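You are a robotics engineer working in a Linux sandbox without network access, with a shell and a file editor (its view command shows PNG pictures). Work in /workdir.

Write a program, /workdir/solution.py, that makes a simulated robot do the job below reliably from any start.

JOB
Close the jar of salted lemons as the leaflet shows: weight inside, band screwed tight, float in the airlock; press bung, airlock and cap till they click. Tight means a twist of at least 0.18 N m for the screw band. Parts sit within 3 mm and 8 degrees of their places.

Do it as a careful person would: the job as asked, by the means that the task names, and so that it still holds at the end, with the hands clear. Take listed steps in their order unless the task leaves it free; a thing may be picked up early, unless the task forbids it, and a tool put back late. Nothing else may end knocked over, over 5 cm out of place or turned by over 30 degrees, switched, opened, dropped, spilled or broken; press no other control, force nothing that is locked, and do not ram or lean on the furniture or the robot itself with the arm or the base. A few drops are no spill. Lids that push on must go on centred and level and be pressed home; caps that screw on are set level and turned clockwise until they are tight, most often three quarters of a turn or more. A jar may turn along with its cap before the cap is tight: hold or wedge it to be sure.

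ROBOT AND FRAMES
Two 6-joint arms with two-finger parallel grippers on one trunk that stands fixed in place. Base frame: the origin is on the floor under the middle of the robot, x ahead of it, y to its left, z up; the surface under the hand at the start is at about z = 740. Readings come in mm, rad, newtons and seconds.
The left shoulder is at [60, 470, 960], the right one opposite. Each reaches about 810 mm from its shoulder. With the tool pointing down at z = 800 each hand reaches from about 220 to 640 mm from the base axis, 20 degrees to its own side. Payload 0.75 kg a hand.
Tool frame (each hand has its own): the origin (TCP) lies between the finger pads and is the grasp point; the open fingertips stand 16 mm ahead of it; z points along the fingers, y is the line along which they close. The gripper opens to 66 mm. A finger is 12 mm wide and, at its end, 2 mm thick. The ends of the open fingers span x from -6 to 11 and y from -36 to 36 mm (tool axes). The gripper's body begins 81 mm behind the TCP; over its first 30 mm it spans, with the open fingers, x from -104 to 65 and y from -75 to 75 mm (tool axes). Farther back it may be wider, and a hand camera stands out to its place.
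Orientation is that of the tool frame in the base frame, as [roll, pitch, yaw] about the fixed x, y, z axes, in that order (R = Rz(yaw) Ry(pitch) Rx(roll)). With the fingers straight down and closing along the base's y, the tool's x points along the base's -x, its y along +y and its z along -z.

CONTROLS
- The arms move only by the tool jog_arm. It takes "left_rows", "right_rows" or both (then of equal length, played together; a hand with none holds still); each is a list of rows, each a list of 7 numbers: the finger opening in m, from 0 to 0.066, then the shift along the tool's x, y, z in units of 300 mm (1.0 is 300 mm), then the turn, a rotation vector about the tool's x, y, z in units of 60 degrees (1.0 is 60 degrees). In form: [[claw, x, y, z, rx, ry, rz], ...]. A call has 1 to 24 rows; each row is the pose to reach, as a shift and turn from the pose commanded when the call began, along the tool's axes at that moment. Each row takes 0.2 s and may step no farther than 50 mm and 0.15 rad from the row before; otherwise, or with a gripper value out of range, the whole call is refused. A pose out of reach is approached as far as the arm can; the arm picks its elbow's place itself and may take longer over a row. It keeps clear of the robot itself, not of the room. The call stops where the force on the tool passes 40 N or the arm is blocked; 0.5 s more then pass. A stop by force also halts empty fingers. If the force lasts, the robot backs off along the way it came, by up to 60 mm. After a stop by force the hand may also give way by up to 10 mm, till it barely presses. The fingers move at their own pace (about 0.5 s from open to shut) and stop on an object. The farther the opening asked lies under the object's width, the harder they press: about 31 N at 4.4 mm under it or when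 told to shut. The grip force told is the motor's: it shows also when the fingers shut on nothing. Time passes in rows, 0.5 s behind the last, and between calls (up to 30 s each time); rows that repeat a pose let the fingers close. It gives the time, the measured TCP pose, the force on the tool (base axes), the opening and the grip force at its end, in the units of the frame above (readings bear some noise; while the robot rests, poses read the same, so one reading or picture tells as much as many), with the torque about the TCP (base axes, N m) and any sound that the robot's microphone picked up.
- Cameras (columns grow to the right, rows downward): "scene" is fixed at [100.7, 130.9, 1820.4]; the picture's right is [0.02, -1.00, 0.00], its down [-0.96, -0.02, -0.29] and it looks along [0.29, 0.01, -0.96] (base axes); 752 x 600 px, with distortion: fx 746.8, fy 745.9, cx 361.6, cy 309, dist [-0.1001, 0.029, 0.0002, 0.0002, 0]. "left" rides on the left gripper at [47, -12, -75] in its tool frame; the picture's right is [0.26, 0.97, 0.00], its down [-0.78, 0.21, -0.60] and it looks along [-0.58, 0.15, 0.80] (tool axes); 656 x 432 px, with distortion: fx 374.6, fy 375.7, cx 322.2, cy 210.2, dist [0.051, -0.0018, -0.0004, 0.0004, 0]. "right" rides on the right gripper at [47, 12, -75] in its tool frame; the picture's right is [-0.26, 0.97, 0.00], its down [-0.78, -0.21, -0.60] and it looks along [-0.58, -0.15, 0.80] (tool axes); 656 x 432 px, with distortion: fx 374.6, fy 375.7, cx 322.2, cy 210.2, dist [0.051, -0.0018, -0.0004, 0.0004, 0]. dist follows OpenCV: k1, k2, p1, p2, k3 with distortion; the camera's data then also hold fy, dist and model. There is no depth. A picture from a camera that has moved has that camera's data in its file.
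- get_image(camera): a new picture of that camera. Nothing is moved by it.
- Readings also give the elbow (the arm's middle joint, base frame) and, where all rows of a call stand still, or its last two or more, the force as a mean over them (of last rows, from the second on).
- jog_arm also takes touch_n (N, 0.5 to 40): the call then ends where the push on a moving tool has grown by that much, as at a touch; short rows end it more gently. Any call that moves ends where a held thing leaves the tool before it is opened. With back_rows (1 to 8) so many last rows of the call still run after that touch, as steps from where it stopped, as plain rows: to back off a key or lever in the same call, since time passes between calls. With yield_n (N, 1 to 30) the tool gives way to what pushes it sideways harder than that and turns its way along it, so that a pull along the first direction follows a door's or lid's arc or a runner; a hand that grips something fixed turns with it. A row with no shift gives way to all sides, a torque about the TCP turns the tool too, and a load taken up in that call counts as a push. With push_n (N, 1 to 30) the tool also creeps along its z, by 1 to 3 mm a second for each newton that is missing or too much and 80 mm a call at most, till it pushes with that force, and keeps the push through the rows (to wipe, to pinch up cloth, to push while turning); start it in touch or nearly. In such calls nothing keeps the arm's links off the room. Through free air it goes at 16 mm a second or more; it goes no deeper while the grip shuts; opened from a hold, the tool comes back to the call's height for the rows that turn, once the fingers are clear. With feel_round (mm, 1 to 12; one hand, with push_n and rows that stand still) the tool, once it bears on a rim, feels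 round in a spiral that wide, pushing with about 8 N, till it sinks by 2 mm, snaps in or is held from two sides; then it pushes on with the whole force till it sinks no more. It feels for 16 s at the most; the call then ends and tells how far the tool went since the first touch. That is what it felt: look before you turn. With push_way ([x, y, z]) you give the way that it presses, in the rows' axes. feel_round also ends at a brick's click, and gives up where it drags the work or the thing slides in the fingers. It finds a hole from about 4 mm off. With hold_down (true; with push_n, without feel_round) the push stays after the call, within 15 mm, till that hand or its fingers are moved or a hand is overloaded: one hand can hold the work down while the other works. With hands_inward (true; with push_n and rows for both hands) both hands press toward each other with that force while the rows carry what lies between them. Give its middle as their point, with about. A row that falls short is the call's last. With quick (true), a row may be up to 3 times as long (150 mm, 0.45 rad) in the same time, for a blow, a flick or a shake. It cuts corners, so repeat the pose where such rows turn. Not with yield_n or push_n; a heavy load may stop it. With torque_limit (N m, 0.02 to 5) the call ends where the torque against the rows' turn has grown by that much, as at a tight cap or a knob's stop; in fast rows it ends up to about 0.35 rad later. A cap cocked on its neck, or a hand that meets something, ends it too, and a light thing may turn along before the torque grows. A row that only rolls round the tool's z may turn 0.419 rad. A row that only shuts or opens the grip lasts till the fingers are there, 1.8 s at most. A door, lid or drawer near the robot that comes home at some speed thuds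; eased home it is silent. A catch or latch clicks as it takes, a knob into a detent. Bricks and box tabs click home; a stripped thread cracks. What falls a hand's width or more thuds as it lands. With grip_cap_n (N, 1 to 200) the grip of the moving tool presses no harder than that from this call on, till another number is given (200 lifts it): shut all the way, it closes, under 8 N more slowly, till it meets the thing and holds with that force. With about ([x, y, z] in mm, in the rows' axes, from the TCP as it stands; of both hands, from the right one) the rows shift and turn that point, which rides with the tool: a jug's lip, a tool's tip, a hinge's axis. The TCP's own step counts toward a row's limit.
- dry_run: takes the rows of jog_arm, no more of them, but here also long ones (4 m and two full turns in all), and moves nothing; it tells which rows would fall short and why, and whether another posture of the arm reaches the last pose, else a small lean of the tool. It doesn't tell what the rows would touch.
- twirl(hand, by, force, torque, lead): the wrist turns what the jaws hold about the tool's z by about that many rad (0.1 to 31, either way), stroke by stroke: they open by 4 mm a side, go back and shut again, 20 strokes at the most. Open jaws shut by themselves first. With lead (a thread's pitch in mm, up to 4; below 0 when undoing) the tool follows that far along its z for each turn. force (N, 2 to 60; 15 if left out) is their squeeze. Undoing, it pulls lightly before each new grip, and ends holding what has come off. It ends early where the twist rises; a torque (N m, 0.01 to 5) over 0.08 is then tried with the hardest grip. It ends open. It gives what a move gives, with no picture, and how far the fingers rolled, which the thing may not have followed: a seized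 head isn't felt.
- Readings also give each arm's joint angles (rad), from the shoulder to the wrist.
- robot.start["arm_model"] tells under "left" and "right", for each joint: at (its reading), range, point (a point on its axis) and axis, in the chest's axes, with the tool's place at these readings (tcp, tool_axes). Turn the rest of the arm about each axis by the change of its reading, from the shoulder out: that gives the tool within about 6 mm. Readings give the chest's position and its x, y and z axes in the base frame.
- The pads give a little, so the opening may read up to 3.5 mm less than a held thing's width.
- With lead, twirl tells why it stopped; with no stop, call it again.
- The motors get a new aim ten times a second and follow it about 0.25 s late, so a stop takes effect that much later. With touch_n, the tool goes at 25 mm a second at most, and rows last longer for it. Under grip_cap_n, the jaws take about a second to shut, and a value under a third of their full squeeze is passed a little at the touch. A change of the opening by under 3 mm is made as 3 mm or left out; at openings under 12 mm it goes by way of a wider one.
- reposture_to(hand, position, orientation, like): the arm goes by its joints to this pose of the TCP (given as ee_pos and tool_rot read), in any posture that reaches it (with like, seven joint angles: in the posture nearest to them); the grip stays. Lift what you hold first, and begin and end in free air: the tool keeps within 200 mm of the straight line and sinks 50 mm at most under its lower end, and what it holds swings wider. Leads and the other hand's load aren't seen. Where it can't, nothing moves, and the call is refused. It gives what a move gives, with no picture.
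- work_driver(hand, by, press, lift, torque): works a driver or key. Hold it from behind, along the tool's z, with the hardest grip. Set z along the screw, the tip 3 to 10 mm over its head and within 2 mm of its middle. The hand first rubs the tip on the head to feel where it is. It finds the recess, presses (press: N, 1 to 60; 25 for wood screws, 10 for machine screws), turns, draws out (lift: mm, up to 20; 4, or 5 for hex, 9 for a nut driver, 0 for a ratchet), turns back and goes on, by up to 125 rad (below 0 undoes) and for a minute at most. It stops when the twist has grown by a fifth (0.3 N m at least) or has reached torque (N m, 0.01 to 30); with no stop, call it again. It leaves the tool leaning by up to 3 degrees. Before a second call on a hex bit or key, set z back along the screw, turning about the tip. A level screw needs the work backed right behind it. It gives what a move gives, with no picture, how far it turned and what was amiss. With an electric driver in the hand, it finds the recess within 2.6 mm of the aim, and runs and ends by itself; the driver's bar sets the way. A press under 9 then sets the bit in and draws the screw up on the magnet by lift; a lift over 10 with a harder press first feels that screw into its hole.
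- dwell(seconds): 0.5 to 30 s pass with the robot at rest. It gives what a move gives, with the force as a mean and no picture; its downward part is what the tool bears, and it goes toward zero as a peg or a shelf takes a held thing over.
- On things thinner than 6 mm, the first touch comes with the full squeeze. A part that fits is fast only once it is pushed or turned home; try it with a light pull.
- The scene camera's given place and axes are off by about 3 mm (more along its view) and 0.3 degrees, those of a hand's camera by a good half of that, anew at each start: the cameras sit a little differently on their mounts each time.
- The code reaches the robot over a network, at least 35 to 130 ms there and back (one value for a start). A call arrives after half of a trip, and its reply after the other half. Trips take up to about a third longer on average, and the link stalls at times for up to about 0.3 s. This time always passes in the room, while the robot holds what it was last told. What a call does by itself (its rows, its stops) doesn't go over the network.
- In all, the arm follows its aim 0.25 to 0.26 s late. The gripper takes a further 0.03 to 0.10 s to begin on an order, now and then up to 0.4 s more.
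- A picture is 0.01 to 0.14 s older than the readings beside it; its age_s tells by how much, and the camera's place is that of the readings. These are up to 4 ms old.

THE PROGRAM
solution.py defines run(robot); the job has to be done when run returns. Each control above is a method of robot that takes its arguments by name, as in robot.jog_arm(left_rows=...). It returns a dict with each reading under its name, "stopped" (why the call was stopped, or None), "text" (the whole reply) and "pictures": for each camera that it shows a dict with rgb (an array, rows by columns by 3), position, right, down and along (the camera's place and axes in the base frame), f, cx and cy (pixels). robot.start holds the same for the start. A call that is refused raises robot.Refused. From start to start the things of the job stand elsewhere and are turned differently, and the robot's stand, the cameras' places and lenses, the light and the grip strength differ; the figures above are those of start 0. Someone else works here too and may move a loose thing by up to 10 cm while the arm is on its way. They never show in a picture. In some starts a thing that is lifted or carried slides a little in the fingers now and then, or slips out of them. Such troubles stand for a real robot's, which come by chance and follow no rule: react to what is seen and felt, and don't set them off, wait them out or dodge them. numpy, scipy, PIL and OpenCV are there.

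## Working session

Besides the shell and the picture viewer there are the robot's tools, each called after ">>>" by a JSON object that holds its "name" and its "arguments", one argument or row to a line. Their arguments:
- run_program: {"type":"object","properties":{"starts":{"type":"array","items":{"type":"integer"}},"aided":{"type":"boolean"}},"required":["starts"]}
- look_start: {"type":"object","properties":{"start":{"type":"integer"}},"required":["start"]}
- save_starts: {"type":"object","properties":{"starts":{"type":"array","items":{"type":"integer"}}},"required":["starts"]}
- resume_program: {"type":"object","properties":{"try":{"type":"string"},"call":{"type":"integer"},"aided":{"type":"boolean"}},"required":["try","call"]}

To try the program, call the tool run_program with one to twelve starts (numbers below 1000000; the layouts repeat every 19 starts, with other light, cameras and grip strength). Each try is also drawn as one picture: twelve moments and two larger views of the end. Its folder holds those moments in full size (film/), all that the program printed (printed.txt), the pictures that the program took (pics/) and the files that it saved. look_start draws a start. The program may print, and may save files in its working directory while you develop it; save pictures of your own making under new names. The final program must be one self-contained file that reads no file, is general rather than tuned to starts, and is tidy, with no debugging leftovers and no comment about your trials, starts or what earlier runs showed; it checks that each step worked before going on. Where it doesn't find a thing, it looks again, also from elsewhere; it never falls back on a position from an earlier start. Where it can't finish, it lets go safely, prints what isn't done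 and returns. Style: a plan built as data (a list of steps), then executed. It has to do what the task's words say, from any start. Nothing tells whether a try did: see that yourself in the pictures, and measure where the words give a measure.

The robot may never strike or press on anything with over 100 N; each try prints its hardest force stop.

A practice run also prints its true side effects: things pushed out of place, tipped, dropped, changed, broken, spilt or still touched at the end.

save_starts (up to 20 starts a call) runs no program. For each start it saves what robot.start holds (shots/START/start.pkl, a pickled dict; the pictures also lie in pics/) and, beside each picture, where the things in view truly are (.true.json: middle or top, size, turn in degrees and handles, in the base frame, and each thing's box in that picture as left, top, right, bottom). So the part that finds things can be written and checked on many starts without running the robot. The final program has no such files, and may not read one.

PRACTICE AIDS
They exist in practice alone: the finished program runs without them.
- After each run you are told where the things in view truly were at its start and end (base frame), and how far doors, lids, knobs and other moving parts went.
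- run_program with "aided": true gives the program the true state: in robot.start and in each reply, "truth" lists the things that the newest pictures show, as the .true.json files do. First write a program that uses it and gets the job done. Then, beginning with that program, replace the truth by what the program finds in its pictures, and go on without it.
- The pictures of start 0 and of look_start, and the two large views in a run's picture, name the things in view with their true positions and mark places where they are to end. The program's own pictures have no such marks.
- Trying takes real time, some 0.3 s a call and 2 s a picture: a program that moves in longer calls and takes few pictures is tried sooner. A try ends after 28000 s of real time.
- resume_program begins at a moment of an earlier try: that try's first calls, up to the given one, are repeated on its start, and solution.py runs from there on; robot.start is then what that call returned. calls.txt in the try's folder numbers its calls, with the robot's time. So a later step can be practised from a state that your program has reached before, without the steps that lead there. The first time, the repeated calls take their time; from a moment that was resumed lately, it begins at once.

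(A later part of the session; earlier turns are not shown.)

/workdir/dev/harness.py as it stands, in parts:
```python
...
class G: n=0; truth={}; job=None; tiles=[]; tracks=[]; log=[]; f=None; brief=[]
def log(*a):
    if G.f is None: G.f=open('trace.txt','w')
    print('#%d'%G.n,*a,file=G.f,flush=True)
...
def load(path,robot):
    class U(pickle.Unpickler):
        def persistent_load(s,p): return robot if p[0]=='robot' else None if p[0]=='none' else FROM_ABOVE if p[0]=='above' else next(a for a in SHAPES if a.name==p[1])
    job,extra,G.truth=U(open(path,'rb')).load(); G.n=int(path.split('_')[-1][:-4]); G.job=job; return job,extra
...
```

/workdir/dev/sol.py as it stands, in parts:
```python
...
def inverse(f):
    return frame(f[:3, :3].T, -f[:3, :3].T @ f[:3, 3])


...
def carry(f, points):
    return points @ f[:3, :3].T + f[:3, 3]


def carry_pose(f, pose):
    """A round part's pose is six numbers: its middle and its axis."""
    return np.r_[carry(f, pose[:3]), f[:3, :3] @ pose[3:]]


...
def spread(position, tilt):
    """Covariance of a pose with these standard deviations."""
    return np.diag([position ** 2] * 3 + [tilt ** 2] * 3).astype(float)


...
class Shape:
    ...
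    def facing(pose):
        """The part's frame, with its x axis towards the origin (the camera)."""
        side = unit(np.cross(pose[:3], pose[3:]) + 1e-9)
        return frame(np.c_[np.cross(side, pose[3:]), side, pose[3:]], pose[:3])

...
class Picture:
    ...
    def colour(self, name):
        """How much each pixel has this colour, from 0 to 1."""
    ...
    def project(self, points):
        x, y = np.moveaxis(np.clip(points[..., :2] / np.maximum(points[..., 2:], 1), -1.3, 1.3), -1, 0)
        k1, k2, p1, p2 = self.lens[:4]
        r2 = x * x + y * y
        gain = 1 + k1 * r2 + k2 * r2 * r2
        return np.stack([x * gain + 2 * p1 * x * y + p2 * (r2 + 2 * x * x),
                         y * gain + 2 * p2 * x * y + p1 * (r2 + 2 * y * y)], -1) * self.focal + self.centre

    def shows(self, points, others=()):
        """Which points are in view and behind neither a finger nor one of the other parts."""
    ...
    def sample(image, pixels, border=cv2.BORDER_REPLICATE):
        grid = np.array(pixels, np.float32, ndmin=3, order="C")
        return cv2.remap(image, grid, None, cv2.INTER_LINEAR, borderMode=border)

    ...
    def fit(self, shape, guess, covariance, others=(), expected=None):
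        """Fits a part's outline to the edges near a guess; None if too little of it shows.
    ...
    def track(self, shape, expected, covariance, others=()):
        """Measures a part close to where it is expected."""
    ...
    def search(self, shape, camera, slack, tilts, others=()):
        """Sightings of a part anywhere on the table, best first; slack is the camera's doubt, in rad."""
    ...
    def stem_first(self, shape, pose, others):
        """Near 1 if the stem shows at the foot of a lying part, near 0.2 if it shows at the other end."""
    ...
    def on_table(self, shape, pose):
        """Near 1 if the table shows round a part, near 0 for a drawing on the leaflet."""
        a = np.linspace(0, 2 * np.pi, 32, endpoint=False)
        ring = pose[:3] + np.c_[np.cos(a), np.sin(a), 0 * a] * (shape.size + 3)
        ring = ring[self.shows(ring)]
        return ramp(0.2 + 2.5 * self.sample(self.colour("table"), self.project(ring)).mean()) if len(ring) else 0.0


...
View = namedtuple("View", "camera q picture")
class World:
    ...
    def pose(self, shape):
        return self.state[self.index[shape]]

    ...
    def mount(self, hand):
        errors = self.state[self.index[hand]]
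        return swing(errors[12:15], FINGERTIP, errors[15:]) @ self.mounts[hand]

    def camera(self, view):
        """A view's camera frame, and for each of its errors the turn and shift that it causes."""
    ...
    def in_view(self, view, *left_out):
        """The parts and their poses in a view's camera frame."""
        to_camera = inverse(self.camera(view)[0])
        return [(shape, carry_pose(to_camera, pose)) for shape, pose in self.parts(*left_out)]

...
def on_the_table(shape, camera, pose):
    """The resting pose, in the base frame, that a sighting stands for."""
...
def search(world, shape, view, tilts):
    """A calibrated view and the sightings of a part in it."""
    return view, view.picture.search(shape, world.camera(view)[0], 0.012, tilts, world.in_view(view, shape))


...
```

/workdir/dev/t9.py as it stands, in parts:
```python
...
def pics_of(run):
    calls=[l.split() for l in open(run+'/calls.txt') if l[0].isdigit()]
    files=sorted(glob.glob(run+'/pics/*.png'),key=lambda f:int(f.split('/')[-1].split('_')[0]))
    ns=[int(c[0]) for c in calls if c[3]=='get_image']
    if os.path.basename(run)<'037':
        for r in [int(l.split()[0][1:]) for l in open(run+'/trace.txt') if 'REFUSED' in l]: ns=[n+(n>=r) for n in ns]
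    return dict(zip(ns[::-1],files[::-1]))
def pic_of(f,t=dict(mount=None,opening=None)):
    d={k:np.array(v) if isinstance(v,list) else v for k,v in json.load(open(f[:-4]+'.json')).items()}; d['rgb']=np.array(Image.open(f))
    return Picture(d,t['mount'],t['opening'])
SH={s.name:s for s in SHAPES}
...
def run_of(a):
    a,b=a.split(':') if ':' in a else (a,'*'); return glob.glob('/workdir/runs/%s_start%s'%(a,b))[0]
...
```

```bash
cd /workdir && awk '/STEP place airlock cup/{f=1} f' runs/076_start1121/trace.txt | head -110 | cut -c1-190; cat dev/pv.py
```

```text
#308 STEP place airlock cup
#308 SEEK airlock cup
#309   travel left [ 0.1 -0.5  2.1  0.   1.5 -0.1]
#311   travel left [ 0.4 -0.1  1.8  0.1  1.5  0.5]
#313   travel left [0.9 0.3 1.4 0.1 1.6 0.9]
#315   travel left [ 0.8 -0.   1.9  0.   1.2 -0. ]
#317   travel left [ 0.5  0.5  1.1  0.   1.6 -1.3]
#320   travel left [ 0.9 -0.   2.3  0.   0.9 -0.7]
#322     move z130.1 off [-1.1 -0.2 -0.1] F [ 1.  -0.1 -7.5]
#325   travel left [ 1.  -0.   2.3  0.   0.9  1. ]
#327     move z130.9 off [-0.2 -1.5 -0.7] F [ 0.6 -0.3 -8.9]
#329   travel left [ 0.1 -0.5  2.1  0.   1.5 -0.1]
#330   travel right [ 0.4 -0.1  1.8  0.1  1.5  0.5]
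#332   travel right [0.9 0.3 1.3 0.1 1.6 1. ]
#334   travel right [ 0.8 -0.   1.8  0.   1.3  0. ]
#337   travel right [ 0.7  0.7  1.1  0.   1.  -0. ]
#341   travel right [ 0.9  0.8  1.  -0.6  1.  -1.9]
#344   travel right [ 0.4  0.5  1.1  0.   1.7 -1.3]
#347   travel right [ 0.9 -0.   2.3  0.   0.9 -0.6]
#349     move z129.8 off [-0.1 -0.9 -1.4] F [ 0.1  0.3 -9.5]
#352   travel right [ 1.  -0.   2.3  0.   0.9  1.1]
#354     move z130.9 off [-1.6  0.2 -1.4] F [-0.5  0.8 -7.6]
#356   travel right [ 0.1 -0.5  2.1  0.   1.6 -0.1]
#358   travel left [ 0.4  0.4  1.8 -0.2  0.7  0.5]
#362   travel left [ 0.3  0.5  1.6 -0.1  0.8 -2.7]
#365   travel left [0.9 0.3 1.3 0.  1.5 0.1]
#366   travel left [0.9 0.1 1.6 0.  1.5 0.1]
#367   see band q0.64 sh0.74 d [ 0.6 -0.1  0.4] tilt [-0.5 -0.   0. ] rng 269
#367   see jar q0.59 sh0.48 d [-0.   0.1 -0.3] tilt [-0.2 -0.5  0. ] rng 326
#367   see bung NONE
#367   see airlock cup NONE
#367   see airlock cup NONE
#368   travel left [1.  0.4 1.1 0.  1.6 0.3]
#369   see band q0.57 sh0.74 d [-1.9 -0.7 -0.5] tilt [-0.   0.2 -0. ] rng 258
#369   see airlock cup q0.27 sh0.98 d [  7.3 -11.2  13.2] tilt [  1.6 -15.9   2.3] rng 225
#369   see airlock cup NONE
#369 ASTRAY airlock cup height 132.3 aside 13.5 tilt 16.2 [471.0, 446.0, 756.0]
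#370   travel left [ 0.6  0.3  1.2  0.   1.7 -0.2]
#371   see band q0.50 sh0.36 d [1.  0.5 1.4] tilt [ 0.1 -0.1 -0. ] rng 295
#371   see airlock cup NONE
#371   see airlock cup NONE
#371 !! place the airlock cup: the airlock cup sits askew
#371 STEP place airlock cup
#371  take airlock cup left c0.1 w32 lean -60 head 30 open 48 q[0.6 0.7 1.3 0.7 1.6 1.1]
#374   travel left [0.6 0.6 1.2 0.7 1.7 1.2]
#375     move z208.1 off [ 0.4  1.2 -1. ] F [ 2.8 -0.9  5.6]
#376   see band q0.68 sh0.65 d [ 1.3  0.3 -0.3] tilt [-0.2 -0.1 -0.2] rng 174
#376   see bung q0.74 sh0.32 d [-0.6 -0.3  0.4] tilt [-0.1 -0.2 -0.1] rng 158
#376   see airlock cup q0.41 sh0.99 d [ -9.6  -4.4 -14. ] tilt [ -9.9  -5.6 -12.2] rng 140
#377     move z204.1 off [ 0.   0.8 -0.7] F [-13.6   8.4  -1.1]
#378   see band q0.67 sh0.65 d [ 0.4  0.3 -0.2] tilt [-0.2 -0.1 -0.2] rng 171
#378   see bung q0.76 sh0.28 d [-0.6 -0.3  0.1] tilt [-0.2 -0.2 -0.2] rng 154
#378   see airlock cup q0.39 sh0.99 d [-11.5  -3.   -9.5] tilt [ -8.3  -9.3 -10. ] rng 142
#379     move z201.1 off [ 1.4 -0.1 -0.1] F [-15.9   9.   -1.7]
#381     move z162.8 off [0.  0.2 1.1] F [ 3.  -1.9  4.7]
#382     move z158.8 off [-0.4 -0.   0.2] F [ 2.9 -0.7  5. ]
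#382     lower short 0.2
#383   grip width 21.4
#384 TRUE-MOVE lemon jar [361.0, 116.0, 808.0] -> [358.0, 121.0, 822.0]
#384 TRUE-MOVE brown weight [360.0, 116.0, 856.0] -> [358.0, 120.0, 870.0]
#384 TRUE-MOVE white jar lid [361.0, 116.0, 879.0] -> [360.0, 119.0, 893.0]
#384 TRUE-MOVE screw band [361.0, 117.0, 872.0] -> [360.0, 120.0, 886.0]
#384 TRUE-MOVE red bung [361.0, 116.0, 890.0] -> [360.0, 119.0, 904.0]
#384     move z193.9 off [ -1.1   2.3 -21.1] F [  9.5  -5.6 -21.3]
#385   see airlock cup NONE
#385  put airlock cup left c0.2 w32 lean -60 head 220 open 48 q[ 1.2  0.7  1.4 -0.9  1.6 -1. ]
#386 TRUE-MOVE lemon jar [358.0, 121.0, 822.0] -> [357.0, 127.0, 841.0]
#386 TRUE-MOVE brown weight [358.0, 120.0, 870.0] -> [357.0, 124.0, 889.0]
#386 TRUE-MOVE white jar lid [360.0, 119.0, 893.0] -> [360.0, 123.0, 912.0]
#386 TRUE-MOVE screw band [360.0, 120.0, 886.0] -> [359.0, 124.0, 905.0]
#386 TRUE-MOVE red bung [360.0, 119.0, 904.0] -> [360.0, 123.0, 923.0]
#386     move z212.8 off [  0.3   3.2 -21.4] F [ 16.5 -10.9 -24. ]
#387 TRUE-MOVE lemon jar [357.0, 127.0, 841.0] -> [357.0, 132.0, 873.0]
#387 TRUE-MOVE brown weight [357.0, 124.0, 889.0] -> [358.0, 127.0, 921.0]
#387 TRUE-MOVE white jar lid [360.0, 123.0, 912.0] -> [361.0, 125.0, 944.0]
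#387 TRUE-MOVE screw band [359.0, 124.0, 905.0] -> [361.0, 126.0, 937.0]
#387 TRUE-MOVE red bung [360.0, 123.0, 923.0] -> [362.0, 125.0, 955.0]
#387 reposture_to REFUSED it found no way there; nothing moved
#388 TRUE-MOVE lemon jar [357.0, 132.0, 873.0] -> [342.0, 147.0, 809.0]
#388 TRUE-MOVE brown weight [358.0, 127.0, 921.0] -> [341.0, 144.0, 859.0]
#388 TRUE-MOVE white jar lid [361.0, 125.0, 944.0] -> [340.0, 145.0, 881.0]
#388 TRUE-MOVE screw band [361.0, 126.0, 937.0] -> [341.0, 145.0, 874.0]
#388 TRUE-MOVE red bung [362.0, 125.0, 955.0] -> [343.0, 144.0, 912.0]
#388 EVENT reposture_to stopped (left hand): the force on the tool passed its limit at 40 N (the readings are from after the stop) ['heard: pop', 'stopped (left hand): the force on the tool 
#388 !! place the airlock cup: stopped (left hand): the force on the tool passed its limit at 40 N (the readings are from after the stop); the commanded pose is now the measured one
#389 TRUE-MOVE brown weight [341.0, 144.0, 859.0] -> [344.0, 150.0, 855.0]
#389 TRUE-MOVE screw band [341.0, 145.0, 874.0] -> [343.0, 149.0, 872.0]
#389 TRUE-MOVE red bung [343.0, 144.0, 912.0] -> [315.0, 176.0, 990.0]
#389     move z249.1 off [ 1.  -1.2  8.4] F [ 7.8 -8.8 -0.7]
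#389 STEP press bung
#390 TRUE-MOVE red bung [315.0, 176.0, 990.0] -> [92.0, 518.0, 328.0]
#390 EVENT jog_arm  ['heard: thud, thud']
#391 TRUE-MOVE red bung [92.0, 518.0, 328.0] -> [-276.0, 982.0, 11.0]
#391 EVENT reposture_to  ['heard: thud, thud']
#391   travel left [1.  0.5 1.3 0.  1.4 0.1]
#392     move z178.6 off [-0.5  0.3  0.9] F [ 1.3 -1.9  5. ]
#393   see band NONE
#393   see bung NONE
#394     move z199.5 off [-1.   0.9  0. ] F [ 1.6 -0.7 -7. ]
#396   travel left [ 0.8  0.3  1.5  0.   1.3 -0.1]
#397     move z181.9 off [-0.2  0.2 -0.9] F [ 1.7 -1.8  6.6]
#398   see band NONE
#398   see bung NONE
#399     move z201.0 off [-1.   0.8 -1.7] F [ 1.5 -0.9 -7.4]
#400   travel left [ 0.8  0.5  1.1  0.   1.5 -1.4]
#401     move z213.2 off [ 0.7 -0.  -1.5] F [ 1.8 -2.9  4.5]
#402   see band NONE
#402   see bung NONE
#402 !! press the bung: the jar isn't where it was
#403     move z281.8 off [-0.9  0.9  2.1] F [-15.   13.7  -9.2]
"""pv.py RUN pic numbers -> tmp/v.png"""
import cv2,glob,sys,numpy as np
d=glob.glob('/workdir/runs/%s*%s'%tuple(sys.argv[1].split(':')))[0]
ims=[]
for n in sys.argv[2:]:
    f=glob.glob(d+'/pics/%03d_*.png'%int(n))[0]; im=cv2.resize(cv2.imread(f),(500,330),interpolation=cv2.INTER_AREA); cv2.putText(im,f.split('/')[-1][:-4],(5,22),0,0.7,(0,255,255),2); ims.append(im)
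c=3 if len(ims)>4 else 2
while len(ims)%c: ims.append(ims[0]*0)
cv2.imwrite('/workdir/tmp/v.png',np.vstack([np.hstack(ims[i:i+c]) for i in range(0,len(ims),c)]))
```

```bash
cd /workdir && ls runs/076_start1121/pics | head -14 | tr '\n' ' '; ls runs/076_start1121/pics | awk -F_ '$1>305 && $1<372' | tr '\n' ' '; head -12 runs/076_start1121/trace.txt | cut -c1-200; grep SURVEY runs/076_start1121/trace.txt; cat dev/src/40_vision.py
```

```text
000_left.json 000_left.png 000_right.json 000_right.png 000_scene.json 000_scene.png 003_scene.json 003_scene.png 005_left.json 005_left.png 007_left.json 007_left.png 009_left.json 009_left.png 317_left.json 317_left.png 320_left.json 320_left.png 322_left.json 322_left.png 345_left.json 345_left.png 347_scene.json 347_scene.png 349_left.json 349_left.png 351_left.json 351_left.png 353_left.json 353_left.png 355_left.json 355_left.png 358_left.json 358_left.png 363_left.json 363_left.png 369_right.json 369_right.png 371_right.json 371_right.png #21   est-truth jar[ 8.   2.7 -0.1] bung[ 4.8  4.9 -0.3] cap[9.1 2.4 0.4] band[10.2  3.2 -0.4] loat[11.   3.3  0.1] ight[ 7.1  2.5 -0.6] lid[10.7  4.3 -0.3]
#21 SURVEY 5 blocks; missing ['airlock cup']
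#21 STEP place weight
#21  take weight left c0.1 w14 lean -8 head 50 open 30 q[0.6 0.5 2.  0.2 0.7 1.4]
#24   travel left [0.6 0.4 2.  0.2 0.8 1.4]
#25     move z32.7 off [-1.9  0.5 -1. ] F [-1.4  0.   4.7]
#26   see weight q0.57 sh0.94 d [1.  0.8 0.1] tilt [-0.1 -0.  -0. ] rng 123
#27     move z28.7 off [ 0.2  0.3 -0.1] F [ 3.2 -0.7  4.1]
#28   see weight q0.58 sh0.94 d [ 0.2 -0.1 -0.3] tilt [-0.2  0.1 -0. ] rng 120
#29     move z25.7 off [-0.4  0.2  1.5] F [ 2.5 -1.9  5.6]
#30     move z16.0 off [-0.5 -0.4 -0.8] F [ 1.8 -2.1  4.4]
#31     move z12.0 off [-0.5 -0.8  1. ] F [-7.5  5.1  9.4]
#21 SURVEY 5 blocks; missing ['airlock cup']
# ---------------------------------------------------------------- pictures

Sighting = namedtuple("Sighting", "pose covariance quality shown edges")  # in the camera's frame
FAINT = 0.2  # sightings of a lower quality count for nothing


def camera_frame(data):
    u, _, v = np.linalg.svd(np.c_[data["right"], data["down"], data["along"]])
    return frame(u @ v, data["position"])


def finger_solids(opening):
    """Each finger as two convex solids in the tool frame."""
    half, solids = opening / 2, []
    for side in (1, -1):
        blade = [(0, 0, 1, 16.5), (0, 0, -1, 60), (1, 0, 0.19, 11.6), (-1, 0, 0.34, 8.0),
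                 (0, side, 0.46, half + 9.9), (0, -side, -0.09, -half - 0.9)]
        root = [(0, 0, 1, -52), (0, 0, -1, 70), (1, 0, 0, 32), (-1, 0, 0, 30),
                (0, side, 0, half + 42), (0, -side, 0, -half - 4.5)]
        solids += [np.array(blade), np.array(root)]
    return solids


class Picture:
    """One picture with its lens. Points and poses are in the camera's frame."""

    def __init__(self, data, mount=None, opening=None):
        self.rgb, self.mount, self.opening = data["rgb"], mount, opening
        self.size = np.array(self.rgb.shape[1::-1])
        self.focal = np.array([data["f"], data.get("fy", data["f"])])
        self.centre = np.array([data["cx"], data["cy"]])
        self.lens = data.get("dist", np.zeros(5))
        self.log = cv2.GaussianBlur(np.log(self.rgb.astype(np.float32) + 25), (0, 0), 0.7)
        gx, gy = cv2.Sobel(self.log, -1, 1, 0) / 4, cv2.Sobel(self.log, -1, 0, 1) / 4
        steep = np.sqrt((gx * gx + gy * gy).sum(2))
        # Edge directions as doubled angles, so that dark-to-light and light-to-dark count alike.
        self.grain = np.dstack([(gx * gx - gy * gy).sum(2), 2 * (gx * gy).sum(2)])
        self.grain /= (steep * (steep + 0.12) + 1e-6)[..., None]
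        self.hsv = cv2.cvtColor(cv2.GaussianBlur(self.rgb.astype(np.float32), (0, 0), 0.8), cv2.COLOR_RGB2HSV)
        self.maps = {}
        # Every fourth pixel: 1 where the fingers leave the view free.
        grid = np.dstack(np.meshgrid(*(np.arange(0.0, n, 4) for n in self.size)))
        lens = np.array([[self.focal[0], 0, self.centre[0]], [0, self.focal[1], self.centre[1]], [0, 0, 1]])
        rays = cv2.undistortPoints(grid.reshape(-1, 1, 2), lens, np.array(self.lens, float))[:, 0]
        far = np.c_[rays, np.ones(len(rays))] * 1000
        self.uncovered = self.shows(far).reshape(grid.shape[:2]).astype(np.float32)

    def colour(self, name):
        """How much each pixel has this colour, from 0 to 1."""
        if name not in self.maps:
            hue, saturation, value = cv2.split(self.hsv)
            if name == "white":
                match = ramp(1.2 - saturation / 0.3) * ramp(value / np.median(value) * 3 - 1.8)
            elif name == "warm":
                match = ramp(1 - (self.log[..., 2] - self.log[..., 0]) / 0.35)
            else:
                middle, width, least, most = COLOURS[name]
                match = (ramp(2 - 1.5 * np.abs((hue - middle + 180) % 360 - 180) / width) * ramp(value / 12 - 1)
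                         * ramp((saturation - least) * 10 + 0.5) * ramp((most - saturation) * 10 + 0.5))
            if name == "table":
                match = np.maximum(match, ramp((self.rgb[..., 2] - 243.0) / 8))
            self.maps[name] = match.astype(np.float32)
        return self.maps[name]

    def project(self, points):
        x, y = np.moveaxis(np.clip(points[..., :2] / np.maximum(points[..., 2:], 1), -1.3, 1.3), -1, 0)
        k1, k2, p1, p2 = self.lens[:4]
        r2 = x * x + y * y
        gain = 1 + k1 * r2 + k2 * r2 * r2
        return np.stack([x * gain + 2 * p1 * x * y + p2 * (r2 + 2 * x * x),
                         y * gain + 2 * p2 * x * y + p1 * (r2 + 2 * y * y)], -1) * self.focal + self.centre

    def shows(self, points, others=()):
        """Which points are in view and behind neither a finger nor one of the other parts."""
        pixels = self.project(points)
        shown = (points[:, 2] > 20) & (pixels > 3).all(1) & (pixels < self.size - 4).all(1)
        if self.opening is not None:
            for solid in finger_solids(self.opening):
                shown &= passes(self.mount[:3, 3], points @ self.mount[:3, :3].T, solid)
        for shape, pose in others:
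            shown[shown] = ~shape.hides(pose, points[shown])
        return shown

    @staticmethod
    def sample(image, pixels, border=cv2.BORDER_REPLICATE):
        grid = np.array(pixels, np.float32, ndmin=3, order="C")
        return cv2.remap(image, grid, None, cv2.INTER_LINEAR, borderMode=border)

    def outline(self, shape, pose, others=()):
        """The visible edge points of a part, their pixels, normals and edge numbers, and their share of all."""
        points, tangents, edge = shape.edges(pose, 3.5 * np.linalg.norm(pose[:3]) / self.focal[0])
        shown = self.shows(points, others)
        points, pixels = points[shown], self.project(points[shown])
        along = unit(self.project(points + 0.2 * tangents[shown]) - pixels)
        return points, pixels, along[:, ::-1] * [1, -1], edge[shown], shown.sum() / max(len(shown), 1)

    def agreement(self, pixels, normals, reach):
        """How well the picture's edges follow an outline, for each shift of up to reach pixels."""
        cells = np.round(pixels).astype(int)
        low, high = cells.min(0), cells.max(0) + 1
        stencil = np.zeros((*(high - low)[::-1], 2), np.float32)
        doubled = np.c_[normals[:, 0] ** 2 - normals[:, 1] ** 2, 2 * normals[:, 0] * normals[:, 1]]
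        np.add.at(stencil, tuple((cells - low).T[::-1]), doubled)
        x, y = np.meshgrid(np.arange(low[0] - reach, high[0] + reach), np.arange(low[1] - reach, high[1] + reach))
        window = cv2.remap(self.grain, x.astype(np.float32), y.astype(np.float32), cv2.INTER_NEAREST)
        return cv2.matchTemplate(window, stencil, cv2.TM_CCORR) / len(pixels)

    def align(self, shape, guesses, reach, others=()):
        """Shifts each guess by up to reach mm across the view to its best fit; best first."""
        results = []
        for pose in guesses:
            _, pixels, normals, _, share = self.outline(shape, pose, others)
            if len(pixels) < 12:
                continue
            scale = self.focal[0] / pose[2]
            span = int(np.clip(reach * scale, 2, 70))
            score = cv2.GaussianBlur(self.agreement(pixels, normals, span), (0, 0), 1.0) * share ** 0.25
            row, column = np.unravel_index(score.argmax(), score.shape)
            results.append((score.max(), pose + np.r_[column - span, row - span, 0, 0, 0, 0] / scale))
        return [pose for _, pose in sorted(results, key=lambda result: -result[0])]

    def edge_peaks(self, pixels, normals, dark, reach):
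        """Offsets and strengths of the edges (or dark lines) that cross each normal."""
        offsets = np.arange(-reach - 2.5, reach + 2.6, 0.5)
        lines = pixels[:, None] + offsets[:, None] * normals[:, None]
        aside = normals[:, None, ::-1] * [1.5, -1.5]
        level = sum(self.sample(self.log, lines + k * aside) for k in (-1, 0, 1)) / 3
        edge = np.linalg.norm(level[:, 7:-3] - level[:, 3:-7], axis=2)
        trough = np.maximum((level[:, 10:] + level[:, :-10]) / 2 - level[:, 5:-5], 0).sum(2)
        strength = np.where(dark[:, None], trough, edge)
        before, here, after = strength[:, :-2], strength[:, 1:-1], strength[:, 2:]
        peak = (here >= before) & (here > after)
        between = 0.25 * (before - after) / np.minimum(before - 2 * here + after, -1e-6)
        return offsets[6:-6] + peak * between, peak * here / (here + 0.12)

    def fit(self, shape, guess, covariance, others=(), expected=None):
        """Fits a part's outline to the edges near a guess; None if too little of it shows.

        Colour counts for less where the part is expected, since it may lie in the hand's shadow.
        """
        pose, prior = guess, np.linalg.inv(covariance)
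        expected, least_tint = (guess, 0.0) if expected is None else (expected, 0.33)
        for reach, widths in ((5, (3, 2, 1.5)), (3, (1.5, 1, 1)), (2.5, (1, 0.7, 0.7))):
            points, pixels, normals, edge, share = self.outline(shape, pose, others)
            dark = edge < shape.lines
            if len(points) < 12:
                return None
            slope = np.stack([((self.project(points + 0.01 * e) - pixels) * normals).sum(1) * 100
                              for e in np.eye(3)], 1)
            j = np.c_[slope, np.cross(np.cross(points - pose[:3], slope), pose[3:])]
            offsets, strengths = self.edge_peaks(pixels, normals, dark, reach)
            step, each = np.zeros(6), np.arange(len(points))
            for width in widths:
                pull = strengths ** 2 / (1 + ((offsets - (j @ step)[:, None]) / width) ** 2) ** 2
                best = pull.argmax(1)
                weight = 2 * pull[each, best]
                information = j.T @ (j * weight[:, None]) + prior
                step = np.linalg.solve(information, j.T @ (weight * offsets[each, best]) + prior @ (expected - pose))
            pose = np.r_[pose[:3] + step[:3], unit(pose[3:] + step[3:])]
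        paint = carry(shape.facing(pose), shape.paint)
        paint = paint[self.shows(paint, others)]
        tint = self.sample(self.colour(shape.colour), self.project(paint)).mean() if len(paint) > 7 else 0.45
        grain = self.sample(self.grain, pixels + normals * (j @ step)[:, None])[0]
        match = grain[:, 0] * (normals[:, 0] ** 2 - normals[:, 1] ** 2) + grain[:, 1] * 2 * normals.prod(1)
        weights = 1 / (np.bincount(edge)[edge] + 6)
        match = np.average(np.where(dark, np.sqrt(pull.max(1)), match), weights=weights)
        pixel = np.linalg.norm(pose[:3]) / self.focal[0]
        blur = spread(0.25 * pixel, 0.4 * pixel / shape.size)
        blur[:3, :3] += np.outer(pose[:3], pose[:3]) * (0.3 * pixel / shape.size) ** 2
        quality = match * ramp(max(tint, min(3 * tint, least_tint)) / 0.6)
        return Sighting(pose, np.linalg.inv(information) + blur, quality, share, weights.sum())

    def track(self, shape, expected, covariance, others=()):
        """Measures a part close to where it is expected."""
        ray = unit(expected[:3])
        across = np.eye(3) - np.outer(ray, ray)
        reach = 3 * np.sqrt(np.linalg.eigvalsh(across @ covariance[:3, :3] @ across)[-1])
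        depth = np.sqrt(ray @ covariance[:3, :3] @ ray)
        steps = (0, -1.2, 1.2) if depth * shape.size * self.focal[0] > 2 * expected[2] ** 2 else (0,)
        guesses = [expected + np.r_[ray, 0, 0, 0] * depth * k for k in steps]
        square = np.eye(3) - np.outer(expected[3:], expected[3:])
        variances, directions = np.linalg.eigh(square @ covariance[3:, 3:] @ square)
        for variance, direction in zip(variances, directions.T):
            count = min(int(np.sqrt(max(variance, 0)) / 0.06), 4)
            guesses = [np.r_[guess[:3], unit(guess[3:] + 0.1 * k * direction)]
                       for guess in guesses for k in range(-count, count + 1)]
        fits = [self.fit(shape, guess, covariance, others, expected)
                for guess in [expected] + self.align(shape, guesses, reach, others)[:1 + (len(guesses) > 3)]]
        prior = np.linalg.inv(covariance)
        return max(filter(None, fits), default=None,
                   key=lambda fit: fit.quality - 0.01 * (fit.pose - expected) @ prior @ (fit.pose - expected))

    def recognise(self, shape, expectations, others=()):
        """The best sighting for some pairs of pose and covariance, favouring the earlier; None if it's faint."""
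        best, least = None, FAINT + 0.05
        for pose, covariance in expectations:
            sighting = self.track(shape, pose, covariance, others)
            if sighting and sighting.quality > least:
                best, least = sighting, sighting.quality + 0.06
        return best

    def search(self, shape, camera, slack, tilts, others=()):
        """Sightings of a part anywhere on the table, best first; slack is the camera's doubt, in rad."""
        x, y = np.meshgrid(np.arange(150, 800, 2.5), np.arange(-600, 600, 2.5), indexing="ij")
        z = TABLE + shape.depth(tilts[0]) * (1.2 if tilts[0] == 0 else 1)
        to_camera = inverse(camera)
        points = carry(to_camera, np.dstack([x, y, z + 0 * x]))
        pixels = self.project(points)
        shown = self.sample(self.uncovered, pixels / 4, cv2.BORDER_CONSTANT) * (points[..., 2] > 20)
        tint, table = (self.sample(self.colour(name), pixels) * shown for name in (shape.colour, "table"))
        width = shape.radius / 2.5
        blobs = cv2.GaussianBlur(tint, (0, 0), 0.7 * width) - cv2.GaussianBlur(tint, (0, 0), 1.8 * width)
        blobs *= ramp(0.1 + 3 * cv2.GaussianBlur(table, (0, 0), 1.5 * width))
        peaks = np.argwhere((blobs > 0.015) & (blobs == ndimage.maximum_filter(blobs, int(2 * width))))
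        sightings = []
        for (i, k), tilt in product(sorted(peaks, key=lambda peak: -blobs[tuple(peak)])[:6], tilts):
            lying = np.sin(tilt) > 0.1
            poses = [carry_pose(to_camera, shape.resting(x[i, k], y[i, k], tilt, heading))
                     for heading in np.arange(24 if lying else 1) * np.pi / 12]
            if slack > 0.02 and not lying:
                poses = [poses[0] * np.repeat([1 + slack * n, 1], 3) for n in (-1, 0, 1)]
            for guess in self.align(shape, poses, 0.7 * shape.size + 4, others)[:2 if lying else 1]:
                covariance = spread(4, 0.12 if lying else slack + 0.01)
                covariance[:3, :3] += np.outer(guess[:3], guess[:3]) * slack ** 2
                sighting = self.fit(shape, guess, covariance, others)
                if sighting:
                    credit = self.on_table(shape, sighting.pose) * ramp(0.3 + sighting.shown)
                    if shape.clear and lying:
                        credit *= self.stem_first(shape, sighting.pose, others)
                    # Among several ways of resting, the usual one and those that explain more edges count for more.
                    evidence = (sighting.edges / 3) ** 0.75 * (1 + 0.1 * (tilt == tilts[0])) if len(tilts) > 1 else 1
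                    sightings.append(sighting._replace(quality=FAINT + (sighting.quality * credit - FAINT) * evidence))
        return sorted(sightings, key=lambda sighting: -sighting.quality)

    def stem_first(self, shape, pose, others):
        """Near 1 if the stem shows at the foot of a lying part, near 0.2 if it shows at the other end."""
        tints = []
        for low in (3, shape.height + 4):
            points = np.array([shape.point(pose, low + height) for height in range(9)])
            points = points[self.shows(points - 5 * unit(points), others)]
            tints.append(self.sample(self.colour(shape.colour), self.project(points)).mean() if len(points) else 0.3)
        return ramp(0.75 + 0.6 * (tints[0] - tints[1]))

    def on_table(self, shape, pose):
        """Near 1 if the table shows round a part, near 0 for a drawing on the leaflet."""
        a = np.linspace(0, 2 * np.pi, 32, endpoint=False)
        ring = pose[:3] + np.c_[np.cos(a), np.sin(a), 0 * a] * (shape.size + 3)
        ring = ring[self.shows(ring)]
        return ramp(0.2 + 2.5 * self.sample(self.colour("table"), self.project(ring)).mean()) if len(ring) else 0.0
```

```bash
cd /workdir && ls runs/076_start1121/pics | grep png | tr '\n' ' ' | cut -c1-1500; sed -n 1,14p runs/076_start1121/calls.txt | cut -c1-120; sed -n 306,332p runs/076_start1121/calls.txt | cut -c1-80 | grep get_image
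```

```text
000_left.png 000_right.png 000_scene.png 003_scene.png 005_left.png 007_left.png 009_left.png 012_left.png 015_right.png 017_right.png 020_right.png 022_right.png 029_left.png 032_left.png 039_left.png 044_left.png 046_left.png 051_left.png 064_left.png 073_left.png 081_right.png 083_right.png 090_right.png 095_right.png 097_right.png 102_right.png 107_right.png 117_right.png 124_left.png 127_left.png 133_left.png 138_left.png 140_left.png 145_left.png 150_left.png 161_left.png 167_left.png 169_left.png 215_left.png 217_left.png 253_left.png 255_left.png 269_left.png 275_left.png 278_left.png 284_left.png 289_left.png 292_left.png 296_left.png 305_left.png 317_left.png 320_left.png 322_left.png 345_left.png 347_scene.png 349_left.png 351_left.png 353_left.png 355_left.png 358_left.png 363_left.png 369_right.png 371_right.png 373_right.png 376_right.png 380_right.png 384_right.png 387_right.png 392_right.png 398_left.png 403_left.png 407_left.png 409_left.png 411_left.png 416_left.png 418_left.png 426_left.png 435_left.png 441_left.png 445_left.png 448_scene.png 451_left.png 453_left.png 479_left.png 482_left.png 484_left.png 487_scene.png 489_left.png 491_left.png 493_left.png 495_left.png 498_right.png 500_right.png 502_right.png 504_right.png 508_left.png 510_left.png 512_left.png 514_scene.png 516_left.png 518_left.png 520_left.png 522_left.png 525_right.png 527_right.png 529_right.png 531_right.png 535_left.png 537_left.png 539_left.png 542_scene.png 544_left.png 546_left
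1 1.5 s reposture_to
2 3.4 s reposture_to
3 3.4 s get_image
4 4.7 s reposture_to
5 4.8 s get_image
6 6.1 s reposture_to
7 6.1 s get_image
8 7.6 s reposture_to
9 7.7 s get_image
10 9.4 s reposture_to
11 9.5 s get_image
12 11.3 s reposture_to
13 12.6 s reposture_to
14 12.7 s get_image
308 367.1 s get_image
310 369.8 s get_image
312 371.8 s get_image
314 373.9 s get_image
316 376.2 s get_image
318 378.6 s get_image
321 382.5 s get_image
326 388.7 s get_image
331 394.9 s get_image
```

View /workdir/runs/076_start1121/pics/003_scene.png

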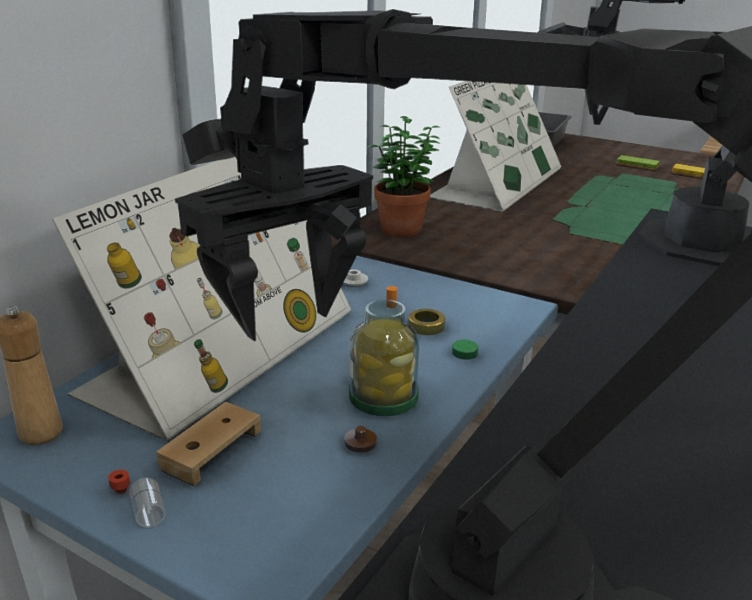

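```bash
cd /workdir && python dev/pv.py 076:1121 5 347 349 351 358 363; cat dev/t_stock.py
```

```text
from dv import *
def views_of(s):
    st,L,th=survey(s); job=Job(type('R',(),dict(start=st))); W=job.world; V=[]
    for e in L:
        c=e['cam']; d=e['r']['pictures'][c]
        V.append(View(c,None,Picture(d)) if c=='scene' else View(c,read_joints(e['last'],c),Picture(d,W.mount(c),e['last'][c+'_gripper_width'])))
    return job,V,th
if __name__=='__main__':
  for s in eval(sys.argv[1]):
    job,V,th=views_of(s); t0=time.time(); job.take_stock(V); W=job.world; o=[]
    for sh in SHAPES:
        if sh not in W.placed: o.append(sh.name[-4:]+' MISSING'); continue
        e=(W.pose(sh)[:3]-th[NAMES[sh]]['centre'])[:2]; o.append('%s (%.0f,%.0f)'%(sh.name[-4:],*e))
    print(s,' '.join(o),len(job.room.blocks),'%.1fs'%(time.time()-t0),flush=True)
    job.robot=None
    for a in job.arms.values(): a.robot=None; a.reply=None
    import harness; harness.Pk(open('/workdir/tmp/job%d.pkl'%s,'wb')).dump((job,{},th))
```

View /workdir/tmp/v.png

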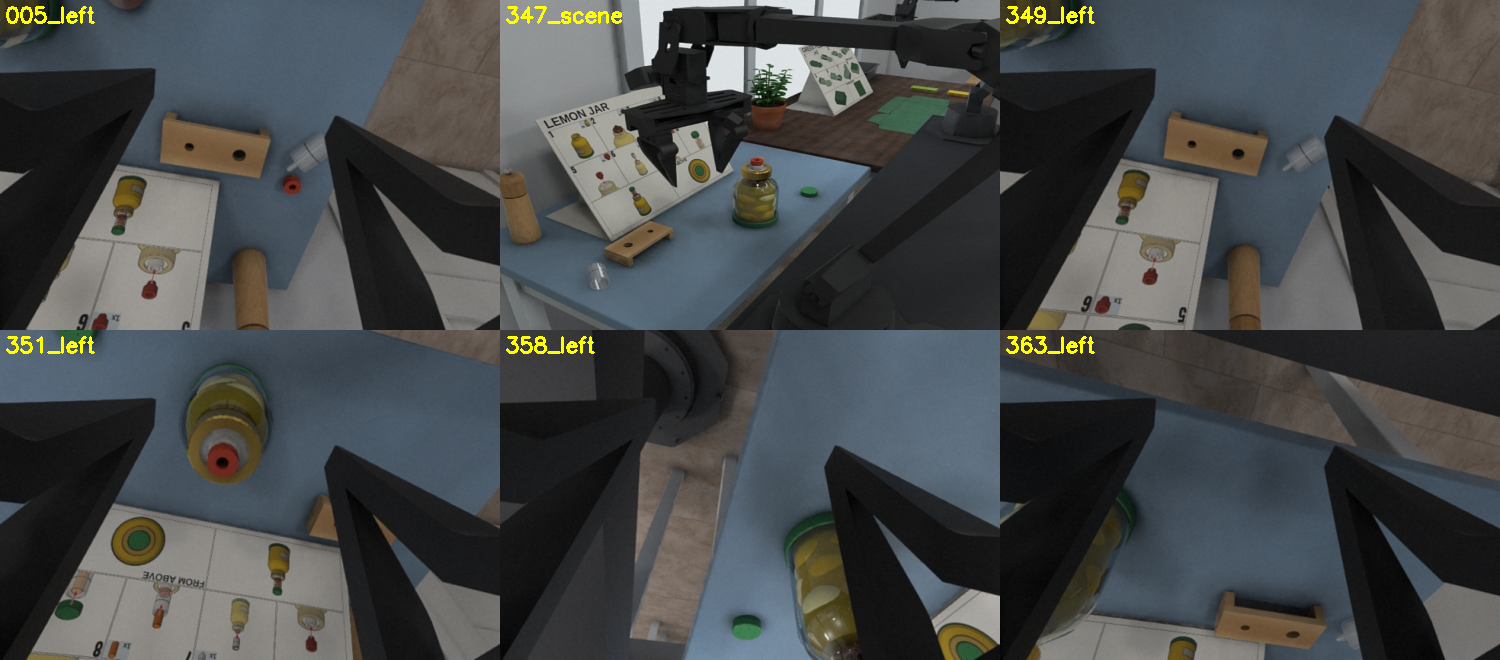

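```bash
cd /workdir && cat dev/dv.py | head -60; cat dev/t9.py | head -40; cat runs/076_start1121/pics/349_left.json | cut -c1-400; ls runs/076_start1121/*.pkl | tr '\n' ' '
```

```text
import sys; sys.path.insert(0,'/workdir/dev')
import os; os.environ['OMP_NUM_THREADS']='1'; os.environ['OPENBLAS_NUM_THREADS']='1'
from sol import *; from data import survey; import time, pickle
cv2.setNumThreads(1); np.set_printoptions(precision=2,suppress=True,linewidth=200)
NAMES={JAR:'lemon jar',WEIGHT:'brown weight',LID:'white jar lid',FLOAT:'orange float',BAND:'screw band',BUNG:'red bung',CUP:'airlock cup',CAP:'green airlock cap'}
def draw(pic,items,scale=1,im=None,col=(255,0,255)):
    im=cv2.resize(pic.rgb,None,fx=scale,fy=scale,interpolation=cv2.INTER_CUBIC) if im is None else im
    for sh,pose,*lab in items:
        px=pic.outline(sh,pose)[1]
        for u in px: cv2.circle(im,tuple(np.round(((u+.5)*scale-.5)*16).astype(int)),12,col,-1,cv2.LINE_AA,4)
        if lab and len(px): cv2.putText(im,lab[0],tuple((px.max(0)*scale).astype(int)),0,.45,(255,255,0),1,cv2.LINE_AA)
    return im
def sheet(ims,n,name='/workdir/tmp/a.png'):
    h=max(i.shape[0] for i in ims); w=max(i.shape[1] for i in ims)
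    ims=[np.pad(i,((0,h-i.shape[0]),(0,w-i.shape[1]),(0,0))) for i in ims]
    while len(ims)%n: ims.append(ims[0]*0)
    cv2.imwrite(name,np.vstack([np.hstack(ims[i:i+n]) for i in range(0,len(ims),n)])[...,::-1])
"""big overlay of tracks: run n..."""
from dv import *
import re,glob,json
from PIL import Image
def pics_of(run):
    calls=[l.split() for l in open(run+'/calls.txt') if l[0].isdigit()]
    files=sorted(glob.glob(run+'/pics/*.png'),key=lambda f:int(f.split('/')[-1].split('_')[0]))
    ns=[int(c[0]) for c in calls if c[3]=='get_image']
    if os.path.basename(run)<'037':
        for r in [int(l.split()[0][1:]) for l in open(run+'/trace.txt') if 'REFUSED' in l]: ns=[n+(n>=r) for n in ns]
    return dict(zip(ns[::-1],files[::-1]))
def pic_of(f,t=dict(mount=None,opening=None)):
    d={k:np.array(v) if isinstance(v,list) else v for k,v in json.load(open(f[:-4]+'.json')).items()}; d['rgb']=np.array(Image.open(f))
    return Picture(d,t['mount'],t['opening'])
SH={s.name:s for s in SHAPES}
def shape_of(t):
    sh=copy(SH[t['shape']]); sh.squash=t.get('squash',np.eye(3)); return sh
def run_of(a):
    a,b=a.split(':') if ':' in a else (a,'*'); return glob.glob('/workdir/runs/%s_start%s'%(a,b))[0]
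if __name__=='__main__':
  out=[]; S=440
  for arg in sys.argv[1:]:
    if arg[0]=='r': run=run_of(arg[1:]); P=pics_of(run); T=pickle.load(open(run+'/tracks.pkl','rb')); continue
    if arg[0]=='p':
        im=np.array(Image.open(P[int(arg[1:])])); out.append(cv2.resize(im,(S,int(S*im.shape[0]/im.shape[1])),interpolation=cv2.INTER_AREA)); continue
    for t in T:
      if arg in (str(t['n']),'%d%s'%(t['n'],t['shape'][-3:])):
        pic=pic_of(P[t['n']],t); sh=shape_of(t); oth=[(SH[a],b) for a,b in t['others']]
        r=pic.track(sh,t['exp'],t['cov'],oth) if not t['r'] or os.environ.get('RE') else Sighting(*(t["r"]+(3,))[:5]); pose=r.pose if r else t['exp']
        u=pic.project(pose[:3]); rr=(sh.size*1.15+4)*pic.focal[0]/pose[2]; k=S/2/rr
        im=cv2.warpAffine(pic.rgb,np.array([[k,0,S/2-k*u[0]],[0,k,S/2-k*u[1]]]),(S,S),flags=cv2.INTER_CUBIC)
        for ps,c in ((t['exp'],(0,255,0)),(pose,(255,0,255))):
          for p in pic.outline(sh,ps,oth)[1]: cv2.circle(im,tuple(np.round(((p-u)*k+S/2)*16).astype(int)),14,c,-1,cv2.LINE_AA,4)
        cv2.putText(im,'#%d %s %s'%(t['n'],sh.name,r and '%.2f'%r.quality),(2,16),0,.6,(255,255,0),2); out.append(im)
  sheet(out,min(len(out),3 if len(out) in(3,5,6,9) else 4),'/workdir/tmp/v.png')
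{"position": [304.6, 313.7, 1083.9], "right": [-0.2866, 0.9579, 0.0165], "down": [0.8302, 0.2398, 0.5033], "along": [0.4781, 0.1579, -0.864], "f": 374.6, "cx": 322.2, "cy": 210.2, "fy": 375.7, "dist": [0.051, -0.0018, -0.0004, 0.0004, 0], "model": "radial", "age_s": 0.11}
runs/076_start1121/log.pkl runs/076_start1121/state_100.pkl runs/076_start1121/state_138.pkl runs/076_start1121/state_21.pkl runs/076_start1121/state_237.pkl runs/076_start1121/state_282.pkl runs/076_start1121/state_308.pkl runs/076_start1121/state_371.pkl runs/076_start1121/state_389.pkl runs/076_start1121/state_405.pkl runs/076_start1121/state_441.pkl runs/076_start1121/state_468.pkl runs/076_start1121/state_496.pkl runs/076_start1121/state_523.pkl runs/076_start1121/state_551.pkl runs/076_start1121/state_579.pkl runs/076_start1121/state_607.pkl runs/076_start1121/state_63.pkl runs/076_start1121/state_635.pkl runs/076_start1121/state_663.pkl runs/076_start1121/state_691.pkl runs/076_start1121/state_718.pkl runs/076_start1121/tracks.pkl 
```

```bash
cd /workdir/dev && cat > t_seek.py <<'E'
"""t_seek.py run:start state shape : replays the searches after that state"""
from t9 import *
import harness
run=run_of(sys.argv[1]); n0=int(sys.argv[2]); sh=SH[sys.argv[3]]; P=pics_of(run)
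job,_=harness.load(run+'/state_%d.pkl'%n0,None); W=job.world; L=pickle.load(open(run+'/log.pkl','rb'))
harness.G.job=None
for n in sorted(P):
    if not n0<=n<=int(sys.argv[4]): continue
    cam=P[n].split('_')[-1][:-4]
    if cam=='scene': v=View(cam,None,pic_of(P[n]))
    else:
        e=[l for l in L if l['hand']==cam and l['n']<=n][-1]
        v=View(cam,e['q'],pic_of(P[n],dict(mount=W.mount(cam),opening=e['w'])))
    r=search(W,sh,v,sh.rests)[1]
    print(n,P[n].split('/')[-1],[('%.2f/%.2f'%(s.quality,s.shown),np.round(on_the_table(sh,W.camera(v)[0],s.pose)*[1,1,1,10,10,10]).astype(int).tolist()) for s in r[:2]])
    if len(sys.argv)>5:
        t=np.array(eval(sys.argv[5]),float); pose=carry_pose(inverse(W.camera(v)[0]),t)
        s=v.picture.track(sh,pose,spread(8,0.1),W.in_view(v,sh)) if pose[2]>40 else None
        if s:
            s2=v.picture.fit(sh,s.pose,spread(4,0.12))
            paint=carry(sh.facing(s.pose),sh.paint); paint=paint[v.picture.shows(paint)]
            print('    truth-track q%.2f fit q%.2f shown %.2f edges %.1f'%(s.quality,s2.quality,s.shown,s.edges),'tint %.2f'%v.picture.sample(v.picture.colour(sh.colour),v.picture.project(paint)).mean(),'table %.2f'%v.picture.on_table(sh,s.pose),'stem %.2f'%v.picture.stem_first(sh,s.pose,()),carry_pose(W.camera(v)[0],s.pose))
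E
python t_seek.py 076:1121 308 "airlock cup" 356 "[478,449,756,-.82,.57,0]" 2>&1 | cut -c1-220; rm -f trace.txt
```

```text
308 345_left.png [('0.23/0.34', [769, -257, 756, -7, -7, 0]), ('0.17/1.00', [550, -31, 756, 0, -10, 0])]
310 347_scene.png [('0.25/1.00', [461, 463, 771, 0, 0, -10]), ('0.23/1.00', [478, 454, 756, -9, 5, 0])]
    truth-track q0.37 fit q0.36 shown 1.00 edges 4.4 tint 0.93 table 1.00 stem 0.84 [476.7 450.3 754.8  -0.8   0.6   0. ]
312 349_left.png [('0.33/1.00', [563, 319, 756, -1, 10, 0]), ('0.17/1.00', [562, 336, 771, 0, 0, -10])]
    truth-track q0.35 fit q0.35 shown 0.83 edges 5.4 tint 0.96 table 1.00 stem 1.00 [477.9 451.8 753.3  -0.8   0.6   0. ]
314 351_left.png [('0.13/0.56', [229, 345, 756, 10, 0, 0]), ('0.12/0.55', [245, 345, 756, 0, 10, 0])]
316 353_left.png [('0.31/1.00', [559, -31, 756, 5, 8, 0]), ('0.18/0.42', [563, 240, 771, 0, 0, -10])]
318 355_left.png [('0.40/0.61', [242, 230, 756, 4, -9, 0]), ('0.24/0.46', [246, 215, 771, 0, 0, -10])]
321 358_left.png [('0.19/0.26', [430, -58, 756, -6, 8, 0]), ('0.18/0.52', [241, -89, 771, 0, 0, -10])]
326 363_left.png [('0.14/0.56', [558, 239, 771, 0, 0, -10]), ('0.14/0.20', [588, 377, 771, 0, 0, -10])]
    truth-track q0.37 fit q0.36 shown 0.24 edges 2.3 tint 0.96 table 1.00 stem 1.00 [475.7 449.5 756.1  -0.8   0.6  -0. ]
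331 369_right.png [('0.21/1.00', [609, -278, 756, 0, -10, 0]), ('0.18/1.00', [630, -278, 756, 0, -10, 0])]
333 371_right.png [('0.38/1.00', [553, -40, 756, 1, -10, 0]), ('0.30/0.82', [778, -423, 756, 0, -10, 0])]
335 373_right.png [('0.34/1.00', [551, -39, 756, 3, -9, 0]), ('0.24/1.00', [790, -64, 771, 0, 0, -10])]
Traceback (most recent call last):
  File "/workdir/dev/t_seek.py", line 22, in <module>
    print('    truth-track q%.2f fit q%.2f shown %.2f edges %.1f'%(s.quality,s2.quality,s.shown,s.edges),'tint %.2f'%v.picture.sample(v.picture.colour(sh.colour),v.picture.project(paint)).mean(),'table %.2f'%v.picture.on
                                                                                                                     ~~~~~~~~~~~~~~~~^^^^^^^^^^^^^^^^^^^^^^^^^^^^^^^^^^^^^^^^^^^^^^^^^^^^^^
  File "/workdir/dev/sol.py", line 401, in sample
    return cv2.remap(image, grid, None, cv2.INTER_LINEAR, borderMode=border)
           ~~~~~~~~~^^^^^^^^^^^^^^^^^^^^^^^^^^^^^^^^^^^^^^^^^^^^^^^^^^^^^^^^
cv2.error: OpenCV(4.12.0) /io/opencv/modules/imgproc/src/imgwarp.cpp:1703: error: (-215:Assertion failed) !_map1.empty() in function 'remap'
```

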